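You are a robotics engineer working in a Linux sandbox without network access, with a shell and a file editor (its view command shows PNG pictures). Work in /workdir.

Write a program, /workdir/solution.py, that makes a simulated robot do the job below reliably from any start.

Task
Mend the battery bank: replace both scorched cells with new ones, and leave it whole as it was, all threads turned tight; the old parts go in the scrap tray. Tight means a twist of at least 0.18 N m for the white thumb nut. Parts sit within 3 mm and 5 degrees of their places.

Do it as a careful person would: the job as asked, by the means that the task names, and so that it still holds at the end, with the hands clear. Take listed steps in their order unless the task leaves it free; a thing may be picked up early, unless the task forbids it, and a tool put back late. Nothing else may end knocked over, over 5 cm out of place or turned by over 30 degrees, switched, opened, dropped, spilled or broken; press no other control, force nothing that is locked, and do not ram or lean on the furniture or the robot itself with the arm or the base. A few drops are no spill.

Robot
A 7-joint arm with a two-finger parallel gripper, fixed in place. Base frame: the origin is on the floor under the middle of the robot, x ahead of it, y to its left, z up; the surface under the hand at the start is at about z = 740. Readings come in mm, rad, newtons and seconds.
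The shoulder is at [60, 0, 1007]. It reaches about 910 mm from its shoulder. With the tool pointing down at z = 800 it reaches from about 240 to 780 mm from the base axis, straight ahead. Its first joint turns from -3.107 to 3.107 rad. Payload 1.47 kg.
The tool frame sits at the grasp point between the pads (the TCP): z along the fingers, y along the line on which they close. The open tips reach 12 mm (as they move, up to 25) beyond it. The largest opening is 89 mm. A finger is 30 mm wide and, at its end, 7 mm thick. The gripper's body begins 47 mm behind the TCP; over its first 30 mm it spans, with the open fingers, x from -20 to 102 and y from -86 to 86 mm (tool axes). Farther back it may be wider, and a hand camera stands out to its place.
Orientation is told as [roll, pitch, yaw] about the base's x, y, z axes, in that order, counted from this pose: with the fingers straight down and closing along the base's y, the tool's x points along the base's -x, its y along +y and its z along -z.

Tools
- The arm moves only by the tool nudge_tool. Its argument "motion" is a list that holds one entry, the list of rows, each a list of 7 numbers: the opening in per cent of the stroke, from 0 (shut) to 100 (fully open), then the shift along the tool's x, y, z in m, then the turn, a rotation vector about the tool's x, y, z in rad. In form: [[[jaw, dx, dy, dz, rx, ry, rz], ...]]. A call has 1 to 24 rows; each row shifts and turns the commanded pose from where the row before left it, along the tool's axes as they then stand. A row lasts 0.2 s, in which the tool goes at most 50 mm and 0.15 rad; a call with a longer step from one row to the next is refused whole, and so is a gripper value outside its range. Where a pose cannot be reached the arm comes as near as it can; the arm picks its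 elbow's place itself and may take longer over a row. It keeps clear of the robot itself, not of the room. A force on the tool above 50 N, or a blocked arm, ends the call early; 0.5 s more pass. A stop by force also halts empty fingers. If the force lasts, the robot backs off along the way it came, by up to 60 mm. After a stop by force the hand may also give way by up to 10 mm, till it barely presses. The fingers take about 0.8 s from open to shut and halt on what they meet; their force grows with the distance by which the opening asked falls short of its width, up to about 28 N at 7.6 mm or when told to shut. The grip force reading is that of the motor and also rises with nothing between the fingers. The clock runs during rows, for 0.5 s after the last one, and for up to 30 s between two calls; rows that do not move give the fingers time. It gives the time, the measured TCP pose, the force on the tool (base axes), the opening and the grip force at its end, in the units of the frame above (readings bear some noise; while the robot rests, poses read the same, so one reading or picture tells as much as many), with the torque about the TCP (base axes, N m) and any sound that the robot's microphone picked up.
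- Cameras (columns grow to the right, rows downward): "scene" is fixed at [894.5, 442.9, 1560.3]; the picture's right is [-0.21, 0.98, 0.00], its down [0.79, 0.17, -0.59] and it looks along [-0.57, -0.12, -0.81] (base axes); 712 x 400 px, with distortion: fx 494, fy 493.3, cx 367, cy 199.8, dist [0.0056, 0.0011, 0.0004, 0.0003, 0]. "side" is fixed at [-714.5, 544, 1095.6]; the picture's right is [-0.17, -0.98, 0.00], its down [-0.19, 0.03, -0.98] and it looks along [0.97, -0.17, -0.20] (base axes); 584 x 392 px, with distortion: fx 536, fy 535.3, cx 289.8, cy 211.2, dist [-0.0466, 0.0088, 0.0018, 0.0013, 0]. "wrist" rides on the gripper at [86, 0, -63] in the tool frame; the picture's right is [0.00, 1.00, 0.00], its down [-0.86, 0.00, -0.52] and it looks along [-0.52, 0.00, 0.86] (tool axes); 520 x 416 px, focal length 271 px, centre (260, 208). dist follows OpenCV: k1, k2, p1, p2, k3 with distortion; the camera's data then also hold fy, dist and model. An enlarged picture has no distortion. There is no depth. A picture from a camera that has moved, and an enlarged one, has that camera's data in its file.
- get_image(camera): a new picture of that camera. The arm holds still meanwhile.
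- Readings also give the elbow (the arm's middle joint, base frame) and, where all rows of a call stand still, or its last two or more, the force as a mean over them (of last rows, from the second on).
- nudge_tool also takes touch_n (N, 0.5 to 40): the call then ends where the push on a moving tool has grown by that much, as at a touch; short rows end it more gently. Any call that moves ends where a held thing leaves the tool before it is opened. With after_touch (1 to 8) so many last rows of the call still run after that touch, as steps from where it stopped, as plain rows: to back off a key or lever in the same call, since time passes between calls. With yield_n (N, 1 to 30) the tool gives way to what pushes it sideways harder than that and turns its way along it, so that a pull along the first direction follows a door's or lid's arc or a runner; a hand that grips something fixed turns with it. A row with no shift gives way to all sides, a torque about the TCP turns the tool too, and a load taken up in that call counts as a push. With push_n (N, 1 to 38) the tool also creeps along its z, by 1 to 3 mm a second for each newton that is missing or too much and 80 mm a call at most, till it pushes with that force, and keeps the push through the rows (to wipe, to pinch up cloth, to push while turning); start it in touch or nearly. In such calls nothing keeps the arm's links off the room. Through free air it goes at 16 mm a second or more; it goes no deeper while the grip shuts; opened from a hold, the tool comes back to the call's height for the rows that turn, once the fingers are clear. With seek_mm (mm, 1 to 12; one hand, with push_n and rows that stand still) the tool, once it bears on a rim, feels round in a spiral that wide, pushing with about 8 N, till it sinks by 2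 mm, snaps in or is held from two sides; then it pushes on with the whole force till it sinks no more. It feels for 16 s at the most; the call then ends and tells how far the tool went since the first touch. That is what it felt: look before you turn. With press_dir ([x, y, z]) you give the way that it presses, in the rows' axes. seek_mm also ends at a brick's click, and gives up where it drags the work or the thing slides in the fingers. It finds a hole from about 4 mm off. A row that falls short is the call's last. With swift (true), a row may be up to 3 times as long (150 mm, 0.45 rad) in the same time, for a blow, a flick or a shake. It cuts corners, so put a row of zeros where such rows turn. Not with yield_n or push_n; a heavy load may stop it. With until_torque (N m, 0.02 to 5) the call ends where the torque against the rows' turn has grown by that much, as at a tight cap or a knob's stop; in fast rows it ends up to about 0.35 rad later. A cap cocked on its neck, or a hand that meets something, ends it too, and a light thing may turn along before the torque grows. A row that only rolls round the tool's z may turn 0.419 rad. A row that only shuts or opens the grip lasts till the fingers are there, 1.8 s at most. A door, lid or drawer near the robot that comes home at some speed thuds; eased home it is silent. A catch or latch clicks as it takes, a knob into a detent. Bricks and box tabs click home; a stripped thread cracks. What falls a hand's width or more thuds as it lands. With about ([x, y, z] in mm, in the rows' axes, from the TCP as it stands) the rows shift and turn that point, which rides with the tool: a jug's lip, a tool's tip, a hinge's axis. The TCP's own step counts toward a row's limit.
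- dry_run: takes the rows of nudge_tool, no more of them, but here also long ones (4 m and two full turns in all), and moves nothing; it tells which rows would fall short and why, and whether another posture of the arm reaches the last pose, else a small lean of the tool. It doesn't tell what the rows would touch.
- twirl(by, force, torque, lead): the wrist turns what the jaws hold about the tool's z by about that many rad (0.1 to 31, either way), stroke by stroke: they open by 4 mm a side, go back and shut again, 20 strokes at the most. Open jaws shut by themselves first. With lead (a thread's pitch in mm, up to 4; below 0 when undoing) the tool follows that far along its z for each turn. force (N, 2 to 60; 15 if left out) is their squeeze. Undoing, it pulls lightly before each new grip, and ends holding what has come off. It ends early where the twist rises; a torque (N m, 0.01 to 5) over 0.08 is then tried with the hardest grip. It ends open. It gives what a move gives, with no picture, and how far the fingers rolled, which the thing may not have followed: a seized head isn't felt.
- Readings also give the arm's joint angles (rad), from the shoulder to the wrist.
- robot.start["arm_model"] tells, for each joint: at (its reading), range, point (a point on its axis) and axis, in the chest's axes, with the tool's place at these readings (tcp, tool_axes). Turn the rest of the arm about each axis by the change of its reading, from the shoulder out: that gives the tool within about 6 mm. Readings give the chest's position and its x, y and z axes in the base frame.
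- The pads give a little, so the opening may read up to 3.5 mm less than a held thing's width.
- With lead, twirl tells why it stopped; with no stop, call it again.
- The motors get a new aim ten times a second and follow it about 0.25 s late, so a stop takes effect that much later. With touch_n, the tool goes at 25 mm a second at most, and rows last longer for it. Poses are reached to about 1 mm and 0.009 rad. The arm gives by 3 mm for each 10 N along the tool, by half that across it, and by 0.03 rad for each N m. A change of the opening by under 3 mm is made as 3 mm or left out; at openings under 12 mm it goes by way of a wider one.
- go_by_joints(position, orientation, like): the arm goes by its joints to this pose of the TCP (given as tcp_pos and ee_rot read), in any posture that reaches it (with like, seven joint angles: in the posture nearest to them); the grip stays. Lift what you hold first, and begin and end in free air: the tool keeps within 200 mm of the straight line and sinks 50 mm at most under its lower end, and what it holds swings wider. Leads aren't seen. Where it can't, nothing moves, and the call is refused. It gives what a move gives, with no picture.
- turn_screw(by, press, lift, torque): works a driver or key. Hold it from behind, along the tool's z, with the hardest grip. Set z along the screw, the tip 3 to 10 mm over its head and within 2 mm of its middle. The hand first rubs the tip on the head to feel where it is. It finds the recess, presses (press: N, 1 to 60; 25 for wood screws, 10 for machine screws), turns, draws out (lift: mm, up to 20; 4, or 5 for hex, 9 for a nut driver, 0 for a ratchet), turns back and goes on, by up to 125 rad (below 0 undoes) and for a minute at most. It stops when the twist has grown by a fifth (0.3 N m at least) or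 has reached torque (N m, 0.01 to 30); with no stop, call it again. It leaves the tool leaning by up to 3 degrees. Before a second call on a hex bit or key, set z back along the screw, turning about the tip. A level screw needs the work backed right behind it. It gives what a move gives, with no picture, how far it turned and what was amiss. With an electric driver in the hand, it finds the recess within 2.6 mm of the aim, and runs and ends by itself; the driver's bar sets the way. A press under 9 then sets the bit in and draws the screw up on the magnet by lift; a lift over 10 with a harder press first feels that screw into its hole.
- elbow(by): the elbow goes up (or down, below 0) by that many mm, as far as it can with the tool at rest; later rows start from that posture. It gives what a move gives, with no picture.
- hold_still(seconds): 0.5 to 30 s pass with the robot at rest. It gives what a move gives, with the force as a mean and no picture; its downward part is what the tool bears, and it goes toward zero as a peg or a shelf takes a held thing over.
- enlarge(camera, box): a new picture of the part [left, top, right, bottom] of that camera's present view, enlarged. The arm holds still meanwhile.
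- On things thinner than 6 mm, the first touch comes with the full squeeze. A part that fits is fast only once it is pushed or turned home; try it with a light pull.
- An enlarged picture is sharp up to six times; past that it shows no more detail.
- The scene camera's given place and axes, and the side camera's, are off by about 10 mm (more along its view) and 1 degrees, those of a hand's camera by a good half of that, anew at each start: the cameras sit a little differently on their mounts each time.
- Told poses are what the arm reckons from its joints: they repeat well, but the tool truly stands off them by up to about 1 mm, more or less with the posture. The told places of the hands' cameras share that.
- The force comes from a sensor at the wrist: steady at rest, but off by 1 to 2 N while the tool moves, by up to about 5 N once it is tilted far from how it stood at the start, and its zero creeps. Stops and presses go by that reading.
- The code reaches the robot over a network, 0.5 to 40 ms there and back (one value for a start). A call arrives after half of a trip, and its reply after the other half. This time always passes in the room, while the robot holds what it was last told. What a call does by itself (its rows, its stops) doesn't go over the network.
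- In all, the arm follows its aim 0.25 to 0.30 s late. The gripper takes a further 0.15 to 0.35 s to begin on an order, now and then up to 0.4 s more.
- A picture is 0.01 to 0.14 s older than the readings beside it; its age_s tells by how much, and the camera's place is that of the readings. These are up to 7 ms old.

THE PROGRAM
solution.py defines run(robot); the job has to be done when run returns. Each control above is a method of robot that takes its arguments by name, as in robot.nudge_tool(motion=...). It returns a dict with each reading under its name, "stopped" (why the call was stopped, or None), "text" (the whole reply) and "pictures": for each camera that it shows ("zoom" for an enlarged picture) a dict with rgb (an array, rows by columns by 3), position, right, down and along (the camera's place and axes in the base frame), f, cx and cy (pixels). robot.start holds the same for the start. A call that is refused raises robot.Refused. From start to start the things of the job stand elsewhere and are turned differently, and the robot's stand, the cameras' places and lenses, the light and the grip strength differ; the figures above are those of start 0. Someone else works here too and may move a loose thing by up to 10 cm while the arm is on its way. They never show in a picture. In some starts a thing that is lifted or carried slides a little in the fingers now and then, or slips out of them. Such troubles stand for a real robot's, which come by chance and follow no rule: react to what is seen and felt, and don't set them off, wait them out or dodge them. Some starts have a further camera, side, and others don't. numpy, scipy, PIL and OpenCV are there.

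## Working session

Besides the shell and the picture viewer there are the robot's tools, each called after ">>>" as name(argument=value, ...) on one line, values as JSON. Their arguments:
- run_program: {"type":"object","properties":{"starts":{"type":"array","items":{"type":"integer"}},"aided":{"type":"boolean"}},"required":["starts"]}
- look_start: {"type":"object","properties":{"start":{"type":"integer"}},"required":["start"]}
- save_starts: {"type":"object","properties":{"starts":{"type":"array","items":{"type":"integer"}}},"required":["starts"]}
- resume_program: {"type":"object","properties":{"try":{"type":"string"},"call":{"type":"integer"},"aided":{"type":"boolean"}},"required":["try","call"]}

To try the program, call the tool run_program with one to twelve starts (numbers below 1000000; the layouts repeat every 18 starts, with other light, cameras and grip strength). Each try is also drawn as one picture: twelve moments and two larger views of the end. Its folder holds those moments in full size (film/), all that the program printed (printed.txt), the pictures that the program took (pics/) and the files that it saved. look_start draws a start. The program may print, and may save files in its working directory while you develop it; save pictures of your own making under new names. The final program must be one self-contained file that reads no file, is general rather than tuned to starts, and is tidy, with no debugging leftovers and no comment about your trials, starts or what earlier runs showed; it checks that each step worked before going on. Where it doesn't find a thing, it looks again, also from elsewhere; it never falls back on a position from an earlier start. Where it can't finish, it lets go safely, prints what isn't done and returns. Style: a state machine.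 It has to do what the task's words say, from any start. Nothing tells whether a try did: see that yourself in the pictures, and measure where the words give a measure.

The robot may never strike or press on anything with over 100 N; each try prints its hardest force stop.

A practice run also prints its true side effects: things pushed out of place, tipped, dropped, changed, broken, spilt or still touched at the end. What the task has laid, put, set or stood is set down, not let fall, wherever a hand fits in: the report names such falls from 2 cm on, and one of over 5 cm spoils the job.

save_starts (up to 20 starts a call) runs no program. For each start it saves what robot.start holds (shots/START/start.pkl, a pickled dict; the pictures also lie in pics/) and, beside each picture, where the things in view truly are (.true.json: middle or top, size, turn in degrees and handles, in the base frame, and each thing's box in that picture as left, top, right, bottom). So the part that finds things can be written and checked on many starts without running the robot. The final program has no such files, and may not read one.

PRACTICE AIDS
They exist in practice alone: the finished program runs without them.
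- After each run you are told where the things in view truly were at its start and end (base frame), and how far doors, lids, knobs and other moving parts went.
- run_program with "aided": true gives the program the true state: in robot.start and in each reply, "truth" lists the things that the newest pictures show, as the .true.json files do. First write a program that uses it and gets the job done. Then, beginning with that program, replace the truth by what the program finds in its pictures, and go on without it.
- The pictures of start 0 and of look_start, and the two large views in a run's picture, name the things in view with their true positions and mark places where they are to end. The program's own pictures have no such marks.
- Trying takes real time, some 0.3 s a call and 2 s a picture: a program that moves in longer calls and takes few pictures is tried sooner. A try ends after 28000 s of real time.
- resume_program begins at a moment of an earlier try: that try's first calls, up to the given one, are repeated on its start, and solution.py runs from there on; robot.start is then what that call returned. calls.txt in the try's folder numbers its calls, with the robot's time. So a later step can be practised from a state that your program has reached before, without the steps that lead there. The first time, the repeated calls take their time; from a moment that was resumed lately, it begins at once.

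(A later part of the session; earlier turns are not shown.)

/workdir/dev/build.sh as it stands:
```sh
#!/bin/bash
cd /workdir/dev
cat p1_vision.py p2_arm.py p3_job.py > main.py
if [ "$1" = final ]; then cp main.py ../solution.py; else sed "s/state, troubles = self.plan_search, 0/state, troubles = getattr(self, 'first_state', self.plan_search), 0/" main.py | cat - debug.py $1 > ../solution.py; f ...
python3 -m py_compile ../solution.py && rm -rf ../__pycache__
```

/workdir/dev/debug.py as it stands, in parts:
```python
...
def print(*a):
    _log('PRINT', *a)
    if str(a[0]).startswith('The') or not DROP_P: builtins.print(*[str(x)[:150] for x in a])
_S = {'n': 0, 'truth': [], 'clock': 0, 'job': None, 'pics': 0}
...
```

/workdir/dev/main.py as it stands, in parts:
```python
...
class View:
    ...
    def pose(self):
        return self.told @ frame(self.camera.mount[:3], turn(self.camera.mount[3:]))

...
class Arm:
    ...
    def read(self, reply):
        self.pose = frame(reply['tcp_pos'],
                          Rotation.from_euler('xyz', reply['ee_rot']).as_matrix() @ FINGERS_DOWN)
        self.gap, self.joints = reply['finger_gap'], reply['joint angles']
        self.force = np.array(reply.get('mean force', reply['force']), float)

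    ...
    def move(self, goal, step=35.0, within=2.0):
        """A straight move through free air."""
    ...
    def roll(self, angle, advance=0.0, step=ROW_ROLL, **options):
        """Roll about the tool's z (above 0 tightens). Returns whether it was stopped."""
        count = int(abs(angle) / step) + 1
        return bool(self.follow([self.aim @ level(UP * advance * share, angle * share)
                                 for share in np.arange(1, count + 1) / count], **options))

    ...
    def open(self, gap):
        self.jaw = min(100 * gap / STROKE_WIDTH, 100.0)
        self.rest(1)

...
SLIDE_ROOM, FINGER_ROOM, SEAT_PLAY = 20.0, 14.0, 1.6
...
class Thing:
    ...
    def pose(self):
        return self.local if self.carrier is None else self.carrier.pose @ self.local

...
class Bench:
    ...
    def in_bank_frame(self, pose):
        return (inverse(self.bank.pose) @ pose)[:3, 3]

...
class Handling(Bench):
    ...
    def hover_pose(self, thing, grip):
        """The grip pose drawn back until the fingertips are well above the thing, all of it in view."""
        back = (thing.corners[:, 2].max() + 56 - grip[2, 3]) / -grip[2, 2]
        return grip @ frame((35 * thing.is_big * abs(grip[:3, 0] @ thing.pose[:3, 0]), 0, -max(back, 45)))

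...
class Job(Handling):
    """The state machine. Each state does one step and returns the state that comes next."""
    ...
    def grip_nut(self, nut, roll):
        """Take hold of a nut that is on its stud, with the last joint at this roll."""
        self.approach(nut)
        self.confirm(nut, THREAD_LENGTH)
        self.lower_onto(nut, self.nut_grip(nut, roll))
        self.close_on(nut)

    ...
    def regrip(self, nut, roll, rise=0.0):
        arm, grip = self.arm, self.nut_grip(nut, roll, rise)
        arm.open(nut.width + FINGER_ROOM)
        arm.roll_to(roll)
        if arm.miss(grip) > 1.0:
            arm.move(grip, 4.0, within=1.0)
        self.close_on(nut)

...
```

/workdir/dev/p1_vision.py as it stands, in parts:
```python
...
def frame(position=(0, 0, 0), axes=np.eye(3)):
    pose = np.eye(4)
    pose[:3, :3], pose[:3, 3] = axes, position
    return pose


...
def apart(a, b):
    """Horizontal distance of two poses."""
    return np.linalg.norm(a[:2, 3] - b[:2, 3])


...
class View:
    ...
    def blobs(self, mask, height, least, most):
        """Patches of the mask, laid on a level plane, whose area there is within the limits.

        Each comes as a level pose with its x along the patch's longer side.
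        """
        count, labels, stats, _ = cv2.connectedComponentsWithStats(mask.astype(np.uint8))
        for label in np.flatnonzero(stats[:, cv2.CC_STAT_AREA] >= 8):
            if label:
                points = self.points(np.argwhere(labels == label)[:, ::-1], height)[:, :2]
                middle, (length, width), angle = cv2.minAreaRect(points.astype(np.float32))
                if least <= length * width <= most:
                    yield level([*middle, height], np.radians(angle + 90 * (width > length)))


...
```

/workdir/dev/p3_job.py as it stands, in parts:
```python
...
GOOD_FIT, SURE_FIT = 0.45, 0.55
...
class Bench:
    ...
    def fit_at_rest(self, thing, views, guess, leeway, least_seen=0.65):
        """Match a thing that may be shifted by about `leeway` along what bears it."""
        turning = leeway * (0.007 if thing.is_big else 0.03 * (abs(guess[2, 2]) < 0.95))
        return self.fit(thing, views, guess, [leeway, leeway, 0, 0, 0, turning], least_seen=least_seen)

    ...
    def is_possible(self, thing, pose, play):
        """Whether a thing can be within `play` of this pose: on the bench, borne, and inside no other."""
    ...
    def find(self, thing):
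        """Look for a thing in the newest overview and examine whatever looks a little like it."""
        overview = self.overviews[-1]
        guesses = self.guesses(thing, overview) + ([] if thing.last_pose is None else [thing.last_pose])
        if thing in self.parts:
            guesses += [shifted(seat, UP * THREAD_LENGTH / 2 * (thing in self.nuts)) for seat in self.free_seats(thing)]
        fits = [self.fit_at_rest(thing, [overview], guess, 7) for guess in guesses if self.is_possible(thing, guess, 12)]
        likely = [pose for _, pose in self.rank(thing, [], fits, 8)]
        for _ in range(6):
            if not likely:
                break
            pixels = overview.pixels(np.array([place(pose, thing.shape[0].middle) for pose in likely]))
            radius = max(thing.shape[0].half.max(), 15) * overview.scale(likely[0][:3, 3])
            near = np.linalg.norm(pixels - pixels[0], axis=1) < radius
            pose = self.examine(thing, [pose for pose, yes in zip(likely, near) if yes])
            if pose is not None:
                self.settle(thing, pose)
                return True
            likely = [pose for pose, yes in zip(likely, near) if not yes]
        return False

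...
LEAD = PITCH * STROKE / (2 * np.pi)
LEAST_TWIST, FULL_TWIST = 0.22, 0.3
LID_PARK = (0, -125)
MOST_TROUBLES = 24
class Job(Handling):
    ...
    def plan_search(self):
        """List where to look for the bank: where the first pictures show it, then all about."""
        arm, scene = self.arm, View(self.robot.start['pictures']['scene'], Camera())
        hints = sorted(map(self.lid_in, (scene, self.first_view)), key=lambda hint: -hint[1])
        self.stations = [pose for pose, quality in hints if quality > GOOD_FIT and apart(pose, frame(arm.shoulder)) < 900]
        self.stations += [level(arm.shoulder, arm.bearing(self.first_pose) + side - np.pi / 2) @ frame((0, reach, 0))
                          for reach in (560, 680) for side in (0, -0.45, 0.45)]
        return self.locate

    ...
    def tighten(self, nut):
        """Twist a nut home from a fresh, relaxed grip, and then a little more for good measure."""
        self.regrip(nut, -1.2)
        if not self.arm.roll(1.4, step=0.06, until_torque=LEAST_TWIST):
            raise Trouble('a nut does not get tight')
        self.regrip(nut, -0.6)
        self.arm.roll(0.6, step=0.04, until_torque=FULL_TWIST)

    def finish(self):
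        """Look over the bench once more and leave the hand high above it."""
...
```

```bash
cd /workdir/dev; python3 sum.py 028_start61 028_start65 028_start66 028_start68; grep -n -A12 '^tighten' ../runs/028_start65/log.txt | cut -c1-220 | head -40
```

```text
== 028_start61
PRINT fit_nut: the thumb nut is not where it was
PRINT The battery bank is mended.
== 028_start65
PRINT fit_nut: the thumb nut is not where it was
PRINT The battery bank is mended.
== 028_start66
PRINT close_lid: the lid is not where it was
PRINT The battery bank is mended.
== 028_start68
    #361 T new[-85,-67,9]t90y83
PRINT The battery bank is mended.
594:tighten #474 t649 thumb nut
595-  #475 t650 n1  p[-96.7,-0.6,125.9] q3 -0.2 q7 1.55 F[0.1,0.8,-0.2] Mz0.00 gap39.2  
596-  #476 t652 n8  p[-97.0,-0.1,125.3] q3 0.2 q7 -1.15 F[0.4,1.0,-0.2] Mz0.00 gap39.2  
597-  #477 t653 n1  p[-97.0,-0.3,127.2] q3 0.2 q7 -1.15 F[0.1,0.9,-0.2] Mz0.00 gap39.2  
598-  #478 t655 n1  p[-97.0,-0.4,127.3] q3 0.2 q7 -1.15 F[-0.5,0.5,0.1] Mz-0.01 gap26.0  
599-  #479 t656 n24 until_torque=0.22 p[-97.0,-0.4,127.3] q3 0.2 q7 -0.99 F[0.3,1.5,-0.3] Mz-0.17 gap26.0 the torque grew by the amount asked 
600-  #480 t658 n1  p[-97.0,-0.3,127.3] q3 0.2 q7 -0.99 F[0.2,0.9,-0.3] Mz-0.01 gap40.0  
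601-  #481 t658 n2  p[-97.4,-0.3,127.3] q3 0.1 q7 -0.57 F[0.0,0.9,0.1] Mz0.01 gap40.0  
602-  #482 t660 n1  p[-96.9,-0.4,127.2] q3 0.1 q7 -0.57 F[-0.2,0.7,-0.4] Mz0.00 gap25.5  
603-  #483 t661 n16 until_torque=0.3 p[-96.8,-0.3,127.2] q3 0.1 q7 -0.48 F[-0.3,1.4,-0.1] Mz-0.18 gap25.5 the torque grew by the amount asked 
604-  #484 t662 n1  p[-96.8,-0.3,127.2] q3 0.1 q7 -0.49 F[0.1,0.8,-0.1] Mz0.00 gap39.5  
605-  #485 t664 n4  p[-96.5,-1.2,175.5] q3 0.1 q7 -0.50 F[0.4,1.3,-0.3] Mz0.00 gap39.5  
606- FIT#486 confirm thumb nut q1.00 at[-97.8,-0.1,100.7] tilt0.0 d[0.2,-0.1,1.7] ERR[-0.6,0.6,2.1] ttilt 0 m0.10
--
692:tighten #563 t783 thumb nut
693-  #564 t784 n1  p[99.7,-0.7,126.4] q3 -0.5 q7 1.51 F[0.4,0.4,0.1] Mz-0.01 gap39.5  
694-  #565 t787 n8  p[99.2,-0.9,125.9] q3 0.0 q7 -1.20 F[0.3,0.5,0.3] Mz-0.01 gap39.5  
695-  #566 t787 n1  p[99.6,-0.8,127.0] q3 0.0 q7 -1.20 F[0.3,0.5,0.3] Mz-0.01 gap39.5  
696-  #567 t788 n1  p[99.7,-0.7,127.0] q3 0.0 q7 -1.20 F[0.9,0.7,0.3] Mz-0.01 gap25.2  
697-  #568 t790 n24 until_torque=0.22 p[99.7,-0.7,127.0] q3 -0.0 q7 -1.03 F[-0.2,0.4,0.9] Mz-0.13 gap25.2 the torque grew by the amount asked 
698-  #569 t792 n1  p[99.6,-0.8,127.0] q3 -0.0 q7 -1.04 F[0.3,0.4,0.1] Mz-0.01 gap39.2  
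699-  #570 t792 n2  p[99.9,-0.8,127.2] q3 -0.1 q7 -0.63 F[0.2,0.5,0.5] Mz-0.01 gap39.2  
700-  #571 t794 n1  p[99.6,-0.9,127.2] q3 -0.1 q7 -0.63 F[-1.0,0.4,0.8] Mz-0.04 gap25.5  
701-  #572 t796 n16 until_torque=0.3 p[99.6,-1.1,127.2] q3 -0.1 q7 -0.47 F[0.3,1.1,0.3] Mz-0.08 gap25.2 the torque grew by the amount asked 
702-  #573 t798 n1  p[99.6,-1.1,127.2] q3 -0.1 q7 -0.48 F[0.3,0.6,0.3] Mz-0.02 gap39.2  
703-  #574 t799 n4  p[99.4,-1.3,176.0] q3 -0.1 q7 -0.47 F[0.3,0.5,0.0] Mz-0.02 gap39.2  
704- FIT#575 confirm thumb nut q0.99 at[98.6,-0.1,100.3] tilt0.0 d[0.6,-0.1,1.3] ERR[-1.5,0.3,1.7] ttilt 0 m0.10
```

```bash
cd /workdir/dev; cat x_res.py; grep -n -E '^(finish|fit_nut|run_down|recover|insert|pick|make_handy)' ../runs/028_start65/log.txt | tail -22; sed -n 560,594p ../runs/028_start65/log.txt | cut -c1-200
```

```text
MOST_TROUBLES=1
RESUME=('017_start0',272)
352:insert #310 t421
374:make_handy #327 t438 lid
375:pick #327 t438 lid
384:insert #335 t448
403:fit_nut #350 t462
404:make_handy #350 t462 thumb nut
405:pick #350 t462 thumb nut
411:recover #354 t466
509:fit_nut #398 t512
510:make_handy #398 t512 thumb nut
511:pick #398 t512 thumb nut
520:insert #406 t524
540:fit_nut #422 t552
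549:run_down #430 t560 thumb nut
607:fit_nut #486 t664
608:make_handy #486 t664 thumb nut
609:pick #486 t664 thumb nut
618:insert #494 t674
635:fit_nut #508 t685
643:run_down #515 t692 thumb nut
705:fit_nut #575 t799
706:finish #575 t799
  #441 t581 n1  p[-96.8,0.6,126.1] q3 -0.3 q7 1.82 F[0.1,0.7,-0.3] Mz-0.01 gap39.5  
  #442 t583 n10  p[-97.3,0.6,126.5] q3 0.3 q7 -1.82 F[0.0,0.7,-0.2] Mz0.00 gap39.5  
  #443 t585 n1  p[-96.8,0.2,125.9] q3 0.3 q7 -1.81 F[0.4,1.7,0.0] Mz0.00 gap25.5  
  #444 t587 n10 until_torque=0.12 p[-96.3,-0.1,125.2] q3 -0.3 q7 1.81 F[0.1,0.6,-0.2] Mz0.00 gap25.5  
  #445 t588 n1  p[-96.4,-0.2,125.2] q3 -0.3 q7 1.81 F[0.3,0.6,-0.2] Mz0.00 gap39.5  
  #446 t591 n10  p[-96.2,-0.1,124.1] q3 0.3 q7 -1.80 F[0.1,0.3,-0.4] Mz-0.01 gap39.5  
  #447 t592 n1  p[-96.4,0.4,125.7] q3 0.3 q7 -1.80 F[0.2,0.6,-0.4] Mz0.00 gap39.5  
  #448 t592 n1  p[-97.5,-0.2,127.1] q3 0.3 q7 -1.80 F[0.2,0.7,-0.4] Mz0.00 gap39.5  
  #449 t593 n1  p[-96.2,0.5,126.7] q3 0.3 q7 -1.80 F[0.2,0.7,-0.3] Mz-0.01 gap39.5  
  #450 t594 n1  p[-96.2,0.4,126.7] q3 0.3 q7 -1.80 F[-0.1,0.3,-0.3] Mz0.02 gap25.2  
  #451 t597 n10 until_torque=0.12 p[-96.9,0.3,126.1] q3 -0.3 q7 1.82 F[-0.7,0.5,2.0] Mz0.02 gap25.2  
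  #452 t598 n1  p[-96.6,0.0,125.8] q3 -0.2 q7 1.81 F[0.1,0.6,-0.3] Mz-0.01 gap39.2  
  #453 t601 n10  p[-97.2,0.2,125.9] q3 0.3 q7 -1.81 F[0.0,0.8,-0.2] Mz0.00 gap39.2  
  #454 t601 n1  p[-96.6,0.3,125.8] q3 0.3 q7 -1.81 F[0.1,0.7,-0.4] Mz0.00 gap39.2  
  #455 t602 n1  p[-96.8,0.4,126.7] q3 0.3 q7 -1.81 F[0.1,0.6,-0.3] Mz0.00 gap39.2  
  #456 t604 n1  p[-96.7,0.2,126.7] q3 0.3 q7 -1.81 F[0.2,0.7,-0.3] Mz-0.03 gap25.2  
  #457 t606 n10 until_torque=0.12 p[-96.3,0.3,126.3] q3 -0.3 q7 1.81 F[-0.8,0.0,0.5] Mz0.01 gap25.2  
  #458 t607 n1  p[-96.3,0.3,126.3] q3 -0.3 q7 1.81 F[0.3,0.6,-0.4] Mz0.00 gap39.2  
  #459 t610 n10  p[-96.7,-0.5,125.3] q3 0.3 q7 -1.80 F[0.2,0.7,-0.4] Mz-0.01 gap39.2  
  #460 t610 n1  p[-96.0,-0.1,127.2] q3 0.3 q7 -1.80 F[0.2,0.8,-0.5] Mz0.00 gap39.2  
  #461 t612 n1  p[-96.2,-0.0,127.3] q3 0.3 q7 -1.80 F[0.1,1.3,-0.3] Mz0.00 gap25.5  
  #462 t617 n23 until_torque=0.12 p[-96.7,-0.1,126.7] q3 -0.2 q7 1.82 F[0.0,0.8,-0.3] Mz-0.02 gap25.5  
  #463 t618 n1  p[-96.6,0.0,126.7] q3 -0.2 q7 1.82 F[0.3,0.8,-0.3] Mz-0.01 gap39.5  
  #464 t620 n10  p[-96.0,-0.4,127.2] q3 0.3 q7 -1.81 F[0.3,1.0,-0.7] Mz0.00 gap39.5  
  #465 t622 n1  p[-96.2,-0.2,127.3] q3 0.3 q7 -1.81 F[0.4,1.7,-0.4] Mz0.01 gap26.0  
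  #466 t627 n23 until_torque=0.12 p[-96.6,-0.3,126.7] q3 -0.3 q7 1.82 F[-0.1,1.0,-0.4] Mz-0.01 gap26.0  
  #467 t628 n1  p[-96.6,-0.3,126.7] q3 -0.3 q7 1.82 F[0.1,0.7,-0.3] Mz-0.01 gap39.5  
  #468 t631 n10  p[-96.2,-0.3,126.8] q3 0.3 q7 -1.80 F[0.1,0.9,-0.4] Mz0.00 gap39.5  
  #469 t632 n1  p[-96.9,-0.4,126.2] q3 0.3 q7 -1.80 F[0.4,1.4,-0.3] Mz0.02 gap25.2  
  #470 t638 n23 until_torque=0.12 p[-96.5,-0.7,125.7] q3 -0.3 q7 1.82 F[0.6,1.5,-0.2] Mz0.00 gap25.2  
  #471 t640 n1  p[-96.2,-0.1,126.4] q3 -0.3 q7 1.82 F[0.0,1.0,-0.2] Mz0.00 gap39.2  
  #472 t642 n10  p[-96.9,0.2,126.9] q3 0.3 q7 -1.79 F[-0.1,1.2,0.0] Mz0.00 gap39.2  
  #473 t644 n1  p[-96.5,-0.4,126.6] q3 0.3 q7 -1.78 F[-1.2,-1.4,0.1] Mz-0.03 gap25.5  
  #474 t649 n23 until_torque=0.12 p[-96.7,-0.7,125.8] q3 -0.2 q7 1.55 F[-1.4,1.1,-0.2] Mz-0.08 gap25.5 the torque grew by the amount asked 
tighten #474 t649 thumb nut
```

```bash
cd /workdir/dev; cat > x_tw.py <<'E'
RESUME=('028_start65',575,'measure')
def measure(self):
    for nut in self.nuts:
        self.grip_nut(nut, 0.6)
        out=[]
        for i in range(22):
            r = self.robot.nudge_tool(motion=[[[0,0,0,0,0,0,-0.02],[0]*7,[0]*7]]); self.arm.read(r)
            out.append(round(r['moment'][2],2))
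        builtins.print('undo', round(self.in_bank_frame(nut.pose)[0]), out)
        self.arm.aim=self.arm.pose
        self.arm.open(nut.width+FINGER_ROOM); self.arm.move(self.hover_pose(nut, self.arm.aim), 15.0)
    return None
Job.measure=measure
E
./build.sh x_tw.py
```

```text
(no output)
```

>>> resume_program(try="028_start65", call=575, aided=true)

```text
start 65: the program ran to its end; ended at 882 s after 66 calls; force stops 0; side effects: none; picture: runs/029_start65/film.png
truly, at the start (base frame, mm): blue cell middle [448.0, 399.0, 798.0], turned -45.0 degrees; blue cell middle [513.0, 94.0, 772.0], turned 117.0 degrees; blue cell middle [485.0, 362.0, 798.0], turned -45.0 degrees; blue cell middle [503.0, 344.0, 798.0], turned -45.0 degrees; blue cell middle [660.0, 299.0, 772.0], turned -59.0 degrees; blue cell middle [540.0, 307.0, 798.0], turned -45.0 degrees; orange contact lid middle [494.0, 353.0, 844.0], turned -45.0 degrees; white thumb nut middle [425.0, 422.0, 846.0], turned -45.0 degrees; white thumb nut middle [564.0, 284.0, 846.0], turned -45.0 degrees; scorched cell middle [467.0, 380.0, 798.0], turned -45.0 degrees; scorched cell middle [522.0, 325.0, 798.0], turned -45.0 degrees; scrap tray top [339.0, 508.0, 744.0], turned -45.0 degrees; cell holder middle [650.0, 197.0, 750.0], turned -45.0 degrees; battery bank case middle [494.0, 353.0, 795.0], turned -45.0 degrees
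truly, at the end (base frame, mm): blue cell middle [444.0, 394.0, 798.0], turned -44.0 degrees; blue cell middle [519.0, 321.0, 798.0], turned 119.0 degrees; blue cell middle [482.0, 358.0, 798.0], turned -44.0 degrees; blue cell middle [500.0, 339.0, 798.0], turned -44.0 degrees; blue cell middle [463.0, 375.0, 798.0], turned -56.0 degrees; blue cell middle [538.0, 304.0, 798.0], turned -44.0 degrees; orange contact lid middle [490.0, 349.0, 844.0], turned -44.0 degrees; white thumb nut middle [420.0, 416.0, 846.0], turned -4.0 degrees; white thumb nut middle [562.0, 281.0, 846.0], turned -27.0 degrees; scorched cell middle [350.0, 468.0, 776.0], turned -56.0 degrees; scorched cell middle [334.0, 485.0, 776.0], turned -52.0 degrees; scrap tray top [339.0, 508.0, 744.0], turned -45.0 degrees; battery bank case middle [491.0, 349.0, 795.0], turned -44.0 degrees; cell holder middle [650.0, 197.0, 750.0], turned -45.0 degrees; scrap tray middle [339.0, 508.0, 755.0], turned -45.0 degrees; leaflet middle [605.0, 649.0, 873.0], turned -37.0 degrees
undo -98 [-0.15, -0.06, -0.06, -0.13, -0.16, -0.16, -0.02, -0.1, -0.04, -0.02, -0.04, -0.09, -0.14, -0.08, -0.07, -0.05, -0.08, -0.04, -0.05, -0.06, -0.04, -0.07]
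undo 98 [-0.15, -0.1, -0.17, -0.11, -0.04, -0.1, -0.09, -0.09, -0.1, -0.07, -0.03, -0.04, -0.04, -0.07, -0.05, -0.05, -0.05, -0.05, -0.04, -0.05, -0.02, -0.03]
The battery bank is mended.
```

```bash
cd /workdir/dev; cut -c1-170 ../runs/029_start65/log.txt | sed -n 1,50p; grep -n -A14 '^undo_nut' ../runs/028_start65/log.txt | cut -c1-170 | head -18; grep -h 'until_torque=0.3' ../runs/028_*/log.txt | cut -c1-170
```

```text
  #577 t801 n1  p[99.4,-1.2,175.9] q3 -0.1 q7 -0.47 F[0.3,0.6,0.2] Mz-0.02 gap39.2  
  #578 t804 n11  p[-97.9,0.3,171.3] q3 0.2 q7 -1.46 F[0.4,0.5,0.1] Mz-0.02 gap39.2  
  #579 t804 n1  p[-98.0,-0.2,171.7] q3 0.2 q7 -1.47 F[0.3,0.6,0.1] Mz-0.01 gap39.2  
 FIT#580 is_still_there battery bank q0.84 at[0.0,-0.6,0.0] tilt0.0 d[0.0,-0.6,0.0] ERR[-1.8,-0.4,-0.1] ttilt 0 dyaw 0.0 m0.00
 FIT#581 confirm thumb nut q1.00 at[-97.9,0.2,100.1] tilt0.0 d[0.1,0.2,1.1] ERR[-2.0,-0.5,1.5] ttilt 0 m0.10
  #582 t808 n16  p[-97.6,-0.6,172.1] q3 -0.1 q7 0.58 F[0.3,0.7,0.1] Mz-0.02 gap39.2  
  #583 t811 n12 touch_n=4.0 p[-97.9,-0.3,127.4] q3 -0.1 q7 0.57 F[0.3,0.5,0.2] Mz0.00 gap39.2  
  #584 t812 n1  p[-97.5,-0.6,127.3] q3 -0.1 q7 0.57 F[0.5,-1.4,0.6] Mz-0.02 gap26.0  
  #585 t814 n3  p[-97.6,-0.7,127.3] q3 -0.1 q7 0.56 F[0.1,-0.8,0.6] Mz-0.15 gap26.0  
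  #586 t815 n3  p[-97.5,-0.6,127.3] q3 -0.1 q7 0.55 F[-1.0,-2.0,1.0] Mz-0.06 gap26.0  
  #587 t816 n3  p[-97.4,-0.4,127.3] q3 -0.1 q7 0.53 F[-0.5,-1.8,0.7] Mz-0.06 gap25.5  
  #588 t817 n3  p[-97.3,-0.5,127.2] q3 -0.1 q7 0.51 F[-1.2,-2.9,1.1] Mz-0.13 gap25.5  
  #589 t818 n3  p[-97.3,-0.4,127.2] q3 -0.0 q7 0.49 F[0.4,-0.8,0.5] Mz-0.16 gap25.5  
  #590 t819 n3  p[-97.3,-0.4,127.2] q3 -0.0 q7 0.47 F[0.6,0.4,0.3] Mz-0.16 gap25.5  
  #591 t820 n3  p[-97.3,-0.4,127.2] q3 -0.0 q7 0.45 F[-0.1,0.0,1.1] Mz-0.02 gap25.5  
  #592 t822 n3  p[-97.3,-0.4,127.2] q3 -0.0 q7 0.43 F[0.5,0.3,0.3] Mz-0.10 gap25.5  
  #593 t823 n3  p[-97.3,-0.4,127.2] q3 -0.0 q7 0.42 F[0.1,-0.2,0.7] Mz-0.04 gap25.5  
  #594 t824 n3  p[-97.2,-0.3,127.2] q3 -0.0 q7 0.39 F[0.4,1.0,0.3] Mz-0.02 gap25.2  
  #595 t825 n3  p[-97.2,-0.3,127.2] q3 -0.0 q7 0.38 F[0.4,0.6,0.3] Mz-0.04 gap25.2  
  #596 t826 n3  p[-97.1,-0.4,127.2] q3 -0.0 q7 0.36 F[-0.2,-0.7,1.4] Mz-0.09 gap25.2  
  #597 t827 n3  p[-97.2,-0.3,127.2] q3 -0.0 q7 0.34 F[2.8,0.0,0.3] Mz-0.14 gap25.2  
  #598 t828 n3  p[-97.1,-0.4,127.2] q3 -0.0 q7 0.32 F[3.0,0.4,0.3] Mz-0.08 gap25.2  
  #599 t830 n3  p[-97.1,-0.4,127.2] q3 -0.0 q7 0.30 F[1.7,-2.5,0.8] Mz-0.07 gap25.2  
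  #600 t831 n3  p[-97.1,-0.5,127.2] q3 -0.0 q7 0.28 F[2.0,-1.3,0.1] Mz-0.05 gap25.2  
  #601 t832 n3  p[-97.0,-0.4,127.2] q3 -0.0 q7 0.26 F[0.7,-2.6,0.9] Mz-0.08 gap25.2  
  #602 t833 n3  p[-96.9,-0.5,127.1] q3 -0.0 q7 0.24 F[2.0,-2.4,0.3] Mz-0.04 gap25.2  
  #603 t834 n3  p[-96.9,-0.5,127.1] q3 -0.0 q7 0.22 F[2.1,-2.7,0.5] Mz-0.05 gap25.2  
  #604 t835 n3  p[-96.9,-0.5,127.1] q3 0.0 q7 0.19 F[2.3,-2.6,0.5] Mz-0.06 gap25.2  
  #605 t836 n3  p[-96.6,-0.6,127.1] q3 0.0 q7 0.18 F[2.2,-2.1,0.3] Mz-0.04 gap25.2  
  #606 t838 n3  p[-96.7,-0.6,127.0] q3 0.0 q7 0.16 F[2.9,-1.7,0.3] Mz-0.07 gap25.2  
  #607 t839 n1  p[-98.5,-0.2,126.9] q3 0.0 q7 0.16 F[0.3,0.6,0.2] Mz-0.01 gap39.2  
  #608 t840 n4  p[-97.3,-0.3,172.4] q3 0.0 q7 0.16 F[0.3,0.5,0.0] Mz-0.01 gap39.2  
  #609 t841 n1  p[-97.3,-0.3,172.2] q3 0.0 q7 0.16 F[0.4,0.5,0.1] Mz-0.01 gap39.2  
  #610 t844 n13  p[97.4,0.4,171.8] q3 0.1 q7 -1.83 F[0.1,0.4,0.0] Mz-0.01 gap39.2  
  #611 t845 n1  p[98.5,0.9,172.3] q3 0.1 q7 -1.82 F[0.8,0.9,0.2] Mz-0.01 gap39.2  
 FIT#612 is_still_there battery bank q0.97 at[0.0,-0.2,0.0] tilt0.0 d[0.0,-0.2,0.0] ERR[-1.0,-1.3,-0.1] ttilt 0 dyaw -0.0 m0.00
 FIT#613 confirm thumb nut q1.00 at[98.1,0.3,100.1] tilt0.0 d[0.1,0.3,1.1] ERR[-1.2,-1.4,1.5] ttilt 0 m0.10
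  #614 t849 n19  p[98.2,1.2,172.7] q3 -0.2 q7 0.54 F[0.3,0.7,0.1] Mz-0.02 gap39.2  
  #615 t850 n1  p[98.2,0.6,172.5] q3 -0.2 q7 0.54 F[0.0,0.6,0.1] Mz-0.01 gap39.2  
  #616 t853 n12 touch_n=4.0 p[98.2,0.5,127.1] q3 -0.2 q7 0.53 F[0.2,0.6,0.1] Mz-0.01 gap39.2  
  #617 t854 n1  p[98.3,0.2,127.1] q3 -0.2 q7 0.53 F[-0.3,-0.4,0.4] Mz-0.01 gap25.2  
  #618 t855 n3  p[98.3,0.2,127.1] q3 -0.2 q7 0.51 F[0.8,0.3,0.2] Mz-0.15 gap25.2  
  #619 t856 n3  p[98.3,0.2,127.1] q3 -0.2 q7 0.50 F[-0.3,0.6,0.4] Mz-0.10 gap25.2  
  #620 t858 n3  p[98.4,0.1,127.1] q3 -0.2 q7 0.47 F[0.9,0.1,0.2] Mz-0.17 gap25.2  
  #621 t859 n3  p[98.5,0.2,127.1] q3 -0.2 q7 0.46 F[0.3,0.4,0.1] Mz-0.11 gap25.2  
  #622 t860 n3  p[98.5,0.2,127.1] q3 -0.2 q7 0.44 F[0.0,0.8,0.1] Mz-0.04 gap25.2  
  #623 t861 n3  p[98.4,0.1,127.1] q3 -0.2 q7 0.41 F[0.2,0.5,0.1] Mz-0.10 gap25.2  
  #624 t862 n3  p[98.4,0.1,127.1] q3 -0.2 q7 0.40 F[0.4,0.1,0.0] Mz-0.09 gap25.2  
  #625 t863 n3  p[98.5,0.1,127.1] q3 -0.2 q7 0.38 F[0.3,0.2,-0.1] Mz-0.09 gap25.2  
  #626 t864 n3  p[98.5,0.1,127.1] q3 -0.2 q7 0.36 F[0.7,0.7,0.1] Mz-0.10 gap25.2  
75:undo_nut #64 t65
76-  #65 t66 n1  p[28.9,78.4,310.5] q3 0.0 q7 -0.25 F[-0.1,0.3,-0.2] Mz-0.04 gap40.0  
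77-  #66 t70 n13  p[-98.8,0.2,172.5] q3 0.2 q7 -1.46 F[-0.3,0.1,0.3] Mz0.00 gap40.0  
78-  #67 t70 n1  p[-99.0,0.1,170.9] q3 0.2 q7 -1.45 F[-0.4,0.2,0.2] Mz0.00 gap40.0  
79- FIT#68 is_still_there battery bank q0.87 at[0.2,-0.4,0.0] tilt0.0 d[0.2,-0.4,0.0] ERR[-0.9,-0.8,-0.1] ttilt 0 dyaw 0.0 m0.00
80- FIT#69 confirm thumb nut q1.00 at[-97.9,0.1,99.7] tilt0.0 d[0.1,0.1,0.7] ERR[-1.2,-0.8,1.1] ttilt 0 m0.10
81-  #70 t76 n24  p[-99.0,1.0,171.4] q3 -0.2 q7 1.58 F[-0.2,0.6,0.8] Mz0.00 gap40.0  
82-  #71 t77 n2  p[-99.0,0.2,171.2] q3 -0.3 q7 1.83 F[-0.2,0.1,0.1] Mz0.00 gap40.0  
83-  #72 t78 n1  p[-98.9,0.2,171.2] q3 -0.3 q7 1.83 F[-0.1,0.1,0.1] Mz0.00 gap40.0  
84-  #73 t78 n1  p[-98.0,0.9,171.7] q3 -0.3 q7 1.83 F[-0.2,0.1,0.2] Mz0.00 gap40.0  
85-  #74 t81 n12 touch_n=4.0 p[-98.2,0.2,126.7] q3 -0.3 q7 1.81 F[-0.2,0.1,0.4] Mz0.00 gap40.0  
86-  #75 t82 n1  p[-97.8,0.5,128.0] q3 -0.3 q7 1.81 F[1.9,1.3,0.3] Mz-0.01 gap25.2  
87-  #76 t85 n10  p[-96.0,1.0,128.6] q3 0.3 q7 -1.80 F[3.1,-0.9,0.2] Mz0.00 gap25.2  
88-  #77 t86 n1  p[-98.5,0.1,128.2] q3 0.3 q7 -1.80 F[-0.1,0.3,0.2] Mz-0.01 gap39.2  
89-  #78 t89 n10  p[-99.0,0.5,128.6] q3 -0.3 q7 1.81 F[-0.4,-0.1,0.1] Mz-0.01 gap39.2  
--
153:undo_nut #138 t181
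154-  #139 t181 n1  p[-149.6,-104.7,73.9] q3 0.3 q7 -1.29 F[-0.3,-0.1,0.2] Mz-0.01 gap39.5  
  #569 t766 n16 until_torque=0.3 p[-96.9,-0.6,127.0] q3 0.0 q7 -0.28 F[0.3,0.6,0.1] Mz-0.20 gap25.2 the torque grew by the amount asked 
  #653 t899 n16 until_torque=0.3 p[99.1,-0.7,127.0] q3 -0.1 q7 -0.44 F[-0.2,0.7,0.3] Mz-0.13 gap25.6 the torque grew by the amount asked 
  #456 t650 n16 until_torque=0.3 p[-96.7,-0.8,127.2] q3 -0.2 q7 -0.63 F[0.0,-0.1,-1.0] Mz-0.10 gap25.2 the torque grew by the amount asked 
  #541 t786 n16 until_torque=0.3 p[99.8,-3.1,127.1] q3 -0.3 q7 -0.24 F[-1.2,0.0,-0.8] Mz-0.20 gap25.2 the torque grew by the amount asked 
  #434 t612 n16 until_torque=0.3 p[-97.1,-0.0,126.9] q3 0.4 q7 -0.40 F[0.3,0.4,-0.4] Mz-0.21 gap25.6 the torque grew by the amount asked 
  #517 t745 n16 until_torque=0.3 p[99.3,-1.2,127.3] q3 0.1 q7 -0.40 F[0.3,0.2,-0.6] Mz-0.16 gap25.2 the torque grew by the amount asked 
  #437 t607 n16 until_torque=0.3 p[-98.2,1.1,127.8] q3 0.3 q7 -0.21 F[-0.2,0.3,0.8] Mz-0.19 gap25.3 the torque grew by the amount asked 
  #527 t752 n16 until_torque=0.3 p[98.9,-0.0,127.6] q3 0.2 q7 -0.36 F[-0.3,0.8,0.4] Mz-0.13 gap25.3 the torque grew by the amount asked 
  #483 t661 n16 until_torque=0.3 p[-96.8,-0.3,127.2] q3 0.1 q7 -0.48 F[-0.3,1.4,-0.1] Mz-0.18 gap25.5 the torque grew by the amount asked 
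  #572 t796 n16 until_torque=0.3 p[99.6,-1.1,127.2] q3 -0.1 q7 -0.47 F[0.3,1.1,0.3] Mz-0.08 gap25.2 the torque grew by the amount asked 
  #462 t634 n16 until_torque=0.3 p[-97.1,-0.5,127.8] q3 0.3 q7 -0.39 F[-1.5,0.4,-0.2] Mz-0.10 gap25.6 the torque grew by the amount asked 
  #549 t771 n16 until_torque=0.3 p[98.7,-0.3,127.3] q3 0.1 q7 -0.25 F[0.1,0.5,0.1] Mz-0.23 gap25.3 the torque grew by the amount asked 
  #426 t604 n16 until_torque=0.3 p[-97.7,-0.7,127.2] q3 0.4 q7 -0.11 F[-0.7,-0.2,-0.1] Mz-0.15 gap25.2 the torque grew by the amount asked 
  #509 t738 n16 until_torque=0.3 p[98.0,0.7,127.3] q3 0.3 q7 -0.33 F[-1.3,-0.3,0.5] Mz-0.17 gap25.2 the torque grew by the amount asked 
  #544 t768 n16 until_torque=0.3 p[-96.9,0.0,127.2] q3 -0.3 q7 -0.48 F[-0.4,0.5,0.9] Mz-0.17 gap25.3 the torque grew by the amount asked 
  #634 t919 n16 until_torque=0.3 p[99.1,-1.4,126.9] q3 -0.3 q7 -0.53 F[1.3,1.1,0.6] Mz-0.11 gap25.3 the torque grew by the amount asked 
```

```bash
cd /workdir/dev; cat > x_tw.py <<'E'
RESUME=('028_start65',575,'measure')
def nyaw(self, nut):
    r = self.robot.get_image(camera='scene')
    ts=[t for t in _S['truth'] if t['name']=='white thumb nut']
    b=[t['yaw'] for t in _S['truth'] if t['name']=='battery bank case']
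    t=min(ts,key=lambda t: np.linalg.norm(np.array(t['centre'][:2])-nut.pose[:2,3])) if ts else None
    if t is None or np.linalg.norm(np.array(t['centre'][:2])-nut.pose[:2,3])>20:
        r = self.robot.get_image(camera='wrist')
        ts=[t for t in _S['truth'] if t['name']=='white thumb nut']
        t=min(ts,key=lambda t: np.linalg.norm(np.array(t['centre'][:2])-nut.pose[:2,3]))
    return t['yaw'], b[0] if b else None
def measure(self):
    P=builtins.print
    for nut in self.nuts:
        self.grip_nut(nut, 0.0)
        P('start', nyaw(self,nut))
        self.arm.roll(-1.0, step=0.1); self.arm.open(39.5)
        P('undone', nyaw(self,nut))
        for T in (0.06,0.1,0.14,0.18,0.22,0.26,0.3,0.35,0.4,0.5):
            self.regrip(nut,-0.6); q=self.arm.joints[6]
            s=self.arm.roll(0.9 if T<0.12 else 0.6, step=0.04, until_torque=T); q2=self.arm.joints[6]; self.arm.open(39.5)
            P(T, s, round(np.degrees(q2-q)), nyaw(self,nut))
        self.arm.move(self.hover_pose(nut, self.arm.aim), 15.0)
    return None
Job.measure=measure
E
./build.sh x_tw.py
```

```text
(no output)
```

>>> resume_program(try="028_start65", call=575, aided=true)

```text
start 65: the program ran to its end; ended at 984 s after 164 calls; force stops 0; side effects: none; picture: runs/030_start65/film.png
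truly, at the start (base frame, mm): blue cell middle [448.0, 399.0, 798.0], turned -45.0 degrees; blue cell middle [513.0, 94.0, 772.0], turned 117.0 degrees; blue cell middle [485.0, 362.0, 798.0], turned -45.0 degrees; blue cell middle [503.0, 344.0, 798.0], turned -45.0 degrees; blue cell middle [660.0, 299.0, 772.0], turned -59.0 degrees; blue cell middle [540.0, 307.0, 798.0], turned -45.0 degrees; orange contact lid middle [494.0, 353.0, 844.0], turned -45.0 degrees; white thumb nut middle [425.0, 422.0, 846.0], turned -45.0 degrees; white thumb nut middle [564.0, 284.0, 846.0], turned -45.0 degrees; scorched cell middle [467.0, 380.0, 798.0], turned -45.0 degrees; scorched cell middle [522.0, 325.0, 798.0], turned -45.0 degrees; scrap tray top [339.0, 508.0, 744.0], turned -45.0 degrees; cell holder middle [650.0, 197.0, 750.0], turned -45.0 degrees; battery bank case middle [494.0, 353.0, 795.0], turned -45.0 degrees
truly, at the end (base frame, mm): blue cell middle [442.0, 393.0, 798.0], turned -45.0 degrees; blue cell middle [517.0, 320.0, 798.0], turned 118.0 degrees; blue cell middle [479.0, 357.0, 798.0], turned -45.0 degrees; blue cell middle [498.0, 339.0, 798.0], turned -45.0 degrees; blue cell middle [461.0, 375.0, 798.0], turned -57.0 degrees; blue cell middle [535.0, 302.0, 798.0], turned -45.0 degrees; orange contact lid middle [488.0, 348.0, 844.0], turned -45.0 degrees; white thumb nut middle [419.0, 417.0, 846.0], turned -33.0 degrees; white thumb nut middle [559.0, 279.0, 846.0], turned -66.0 degrees; scorched cell middle [350.0, 468.0, 776.0], turned -56.0 degrees; scorched cell middle [334.0, 485.0, 776.0], turned -52.0 degrees; scrap tray top [339.0, 508.0, 744.0], turned -45.0 degrees; battery bank case middle [489.0, 348.0, 795.0], turned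 -45.0 degrees; cell holder middle [650.0, 197.0, 750.0], turned -45.0 degrees; scrap tray middle [339.0, 508.0, 755.0], turned -45.0 degrees; leaflet middle [605.0, 649.0, 873.0], turned -37.0 degrees
start (-19.0, -44.0)
undone (34.0, -44.0)
0.06 True 23 (11.0, -44.0)
0.1 True 12 (-2.0, -44.0)
0.14 True 4 (-5.0, -44.0)
0.18 True 4 (-8.0, -44.0)
0.22 True 5 (-13.0, -44.0)
0.26 True 5 (-18.0, -44.0)
0.3 True 4 (-22.0, -44.0)
0.35 True 3 (-23.0, -44.0)
0.4 True 6 (-25.0, -44.0)
0.5 False 33 (-32.0, -44.0)
start (-51.0, -44.0)
undone (6.0, -44.0)
0.06 True 26 (-22.0, -44.0)
0.1 True 10 (-32.0, -44.0)
0.14 True 7 (-40.0, -44.0)
0.18 True 2 (-43.0, -44.0)
0.22 True 4 (-46.0, -44.0)
0.26 True 6 (-49.0, -44.0)
0.3 True 12 (-54.0, -44.0)
0.35 True 20 (-60.0, -44.0)
0.4 True 21 (-61.0, -44.0)
0.5 True 28 (-66.0, -45.0)
The battery bank is mended.
```

```bash
cd /workdir/dev; for f in p1_vision p2_arm p3_job; do cp $f.py $f.028; done
python3 - <<'E'
s=open('p3_job.py').read()
s=s.replace("LEAST_TWIST, FULL_TWIST = 0.22, 0.3\n","LEAST_TWIST, FULL_TWIST, LAST_TURN = 0.22, 0.3, 0.15\n")
s=s.replace("""        self.arm.roll(0.6, step=0.04, until_torque=FULL_TWIST)
""","""        self.arm.roll(0.6, step=0.04, until_torque=FULL_TWIST)
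        self.arm.roll(LAST_TURN, step=0.04)
""")
open('p3_job.py','w').write(s)
E
./build.sh final; awk 'length>120{print FILENAME": "FNR": "length}' p1_vision.py p2_arm.py p3_job.py
python3 - <<'E'
import ast,re,collections
src=open('/workdir/solution.py').read(); t=ast.parse(src)
words=collections.Counter(re.findall(r'[A-Za-z_]\w*',src))
names=set()
for n in ast.walk(t):
    if isinstance(n,(ast.FunctionDef,ast.ClassDef)): names.add(n.name)
    if isinstance(n,ast.Name) and isinstance(n.ctx,ast.Store): names.add(n.id)
    if isinstance(n,ast.Attribute) and isinstance(n.ctx,ast.Store): names.add(n.attr)
    if isinstance(n,ast.alias): names.add(n.asname or n.name)
    if isinstance(n,ast.arg): names.add(n.arg)
print([n for n in names if words[n]<2])
for f in ast.walk(t):
    if isinstance(f,ast.FunctionDef):
        loads={n.id for n in ast.walk(f) if isinstance(n,ast.Name) and isinstance(n.ctx,ast.Load)}
        un=[n.id for n in ast.walk(f) if isinstance(n,ast.Name) and isinstance(n.ctx,ast.Store) and n.id not in loads and n.id!='_']+[a.arg for a in f.args.args if a.arg not in loads and a.arg!='self']
        if un: print(f.name,un)
E
python3 -m pyflakes ../solution.py 2>&1 | head -3
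```

```text
p3_job.py: 431: 121
p3_job.py: 765: 122
[]
blobs ['count']
python3.13: No module named pyflakes
```

```bash
cd /workdir/dev; python3 - <<'E'
s=open('p3_job.py').read()
s=s.replace("""        fits = [self.fit_at_rest(thing, [overview], guess, 7) for guess in guesses if self.is_possible(thing, guess, 12)]
""","""        fits = [self.fit_at_rest(thing, [overview], guess, 7)
                for guess in guesses if self.is_possible(thing, guess, 12)]
""")
s=s.replace("""        self.stations = [pose for pose, quality in hints if quality > GOOD_FIT and apart(pose, frame(arm.shoulder)) < 900]
""","""        self.stations = [pose for pose, quality in hints
                         if quality > GOOD_FIT and apart(pose, frame(arm.shoulder)) < 900]
""")
open('p3_job.py','w').write(s)
s=open('p1_vision.py').read()
s=s.replace("count, labels, stats, _ = cv2.connectedComponentsWithStats","_, labels, stats, _ = cv2.connectedComponentsWithStats")
open('p1_vision.py','w').write(s)
E
./build.sh final; tail -4 ../solution.py; grep -n -i -E 'truth|open\(.[a-z/]|pickle|start [0-9]' ../solution.py | head
```

```text
def run(robot):
    Job(robot).run()
579:    def open(self, gap):
1073:                self.arm.open(STROKE_WIDTH)
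1159:            self.arm.open(thing.span + FINGER_ROOM)
1195:        self.arm.open(thing.span + FINGER_ROOM)
1472:        arm.open(nut.width + FINGER_ROOM)
1618:        arm.open(nut.width + FINGER_ROOM)
1667:            arm.open(arm.gap + FINGER_ROOM)
```

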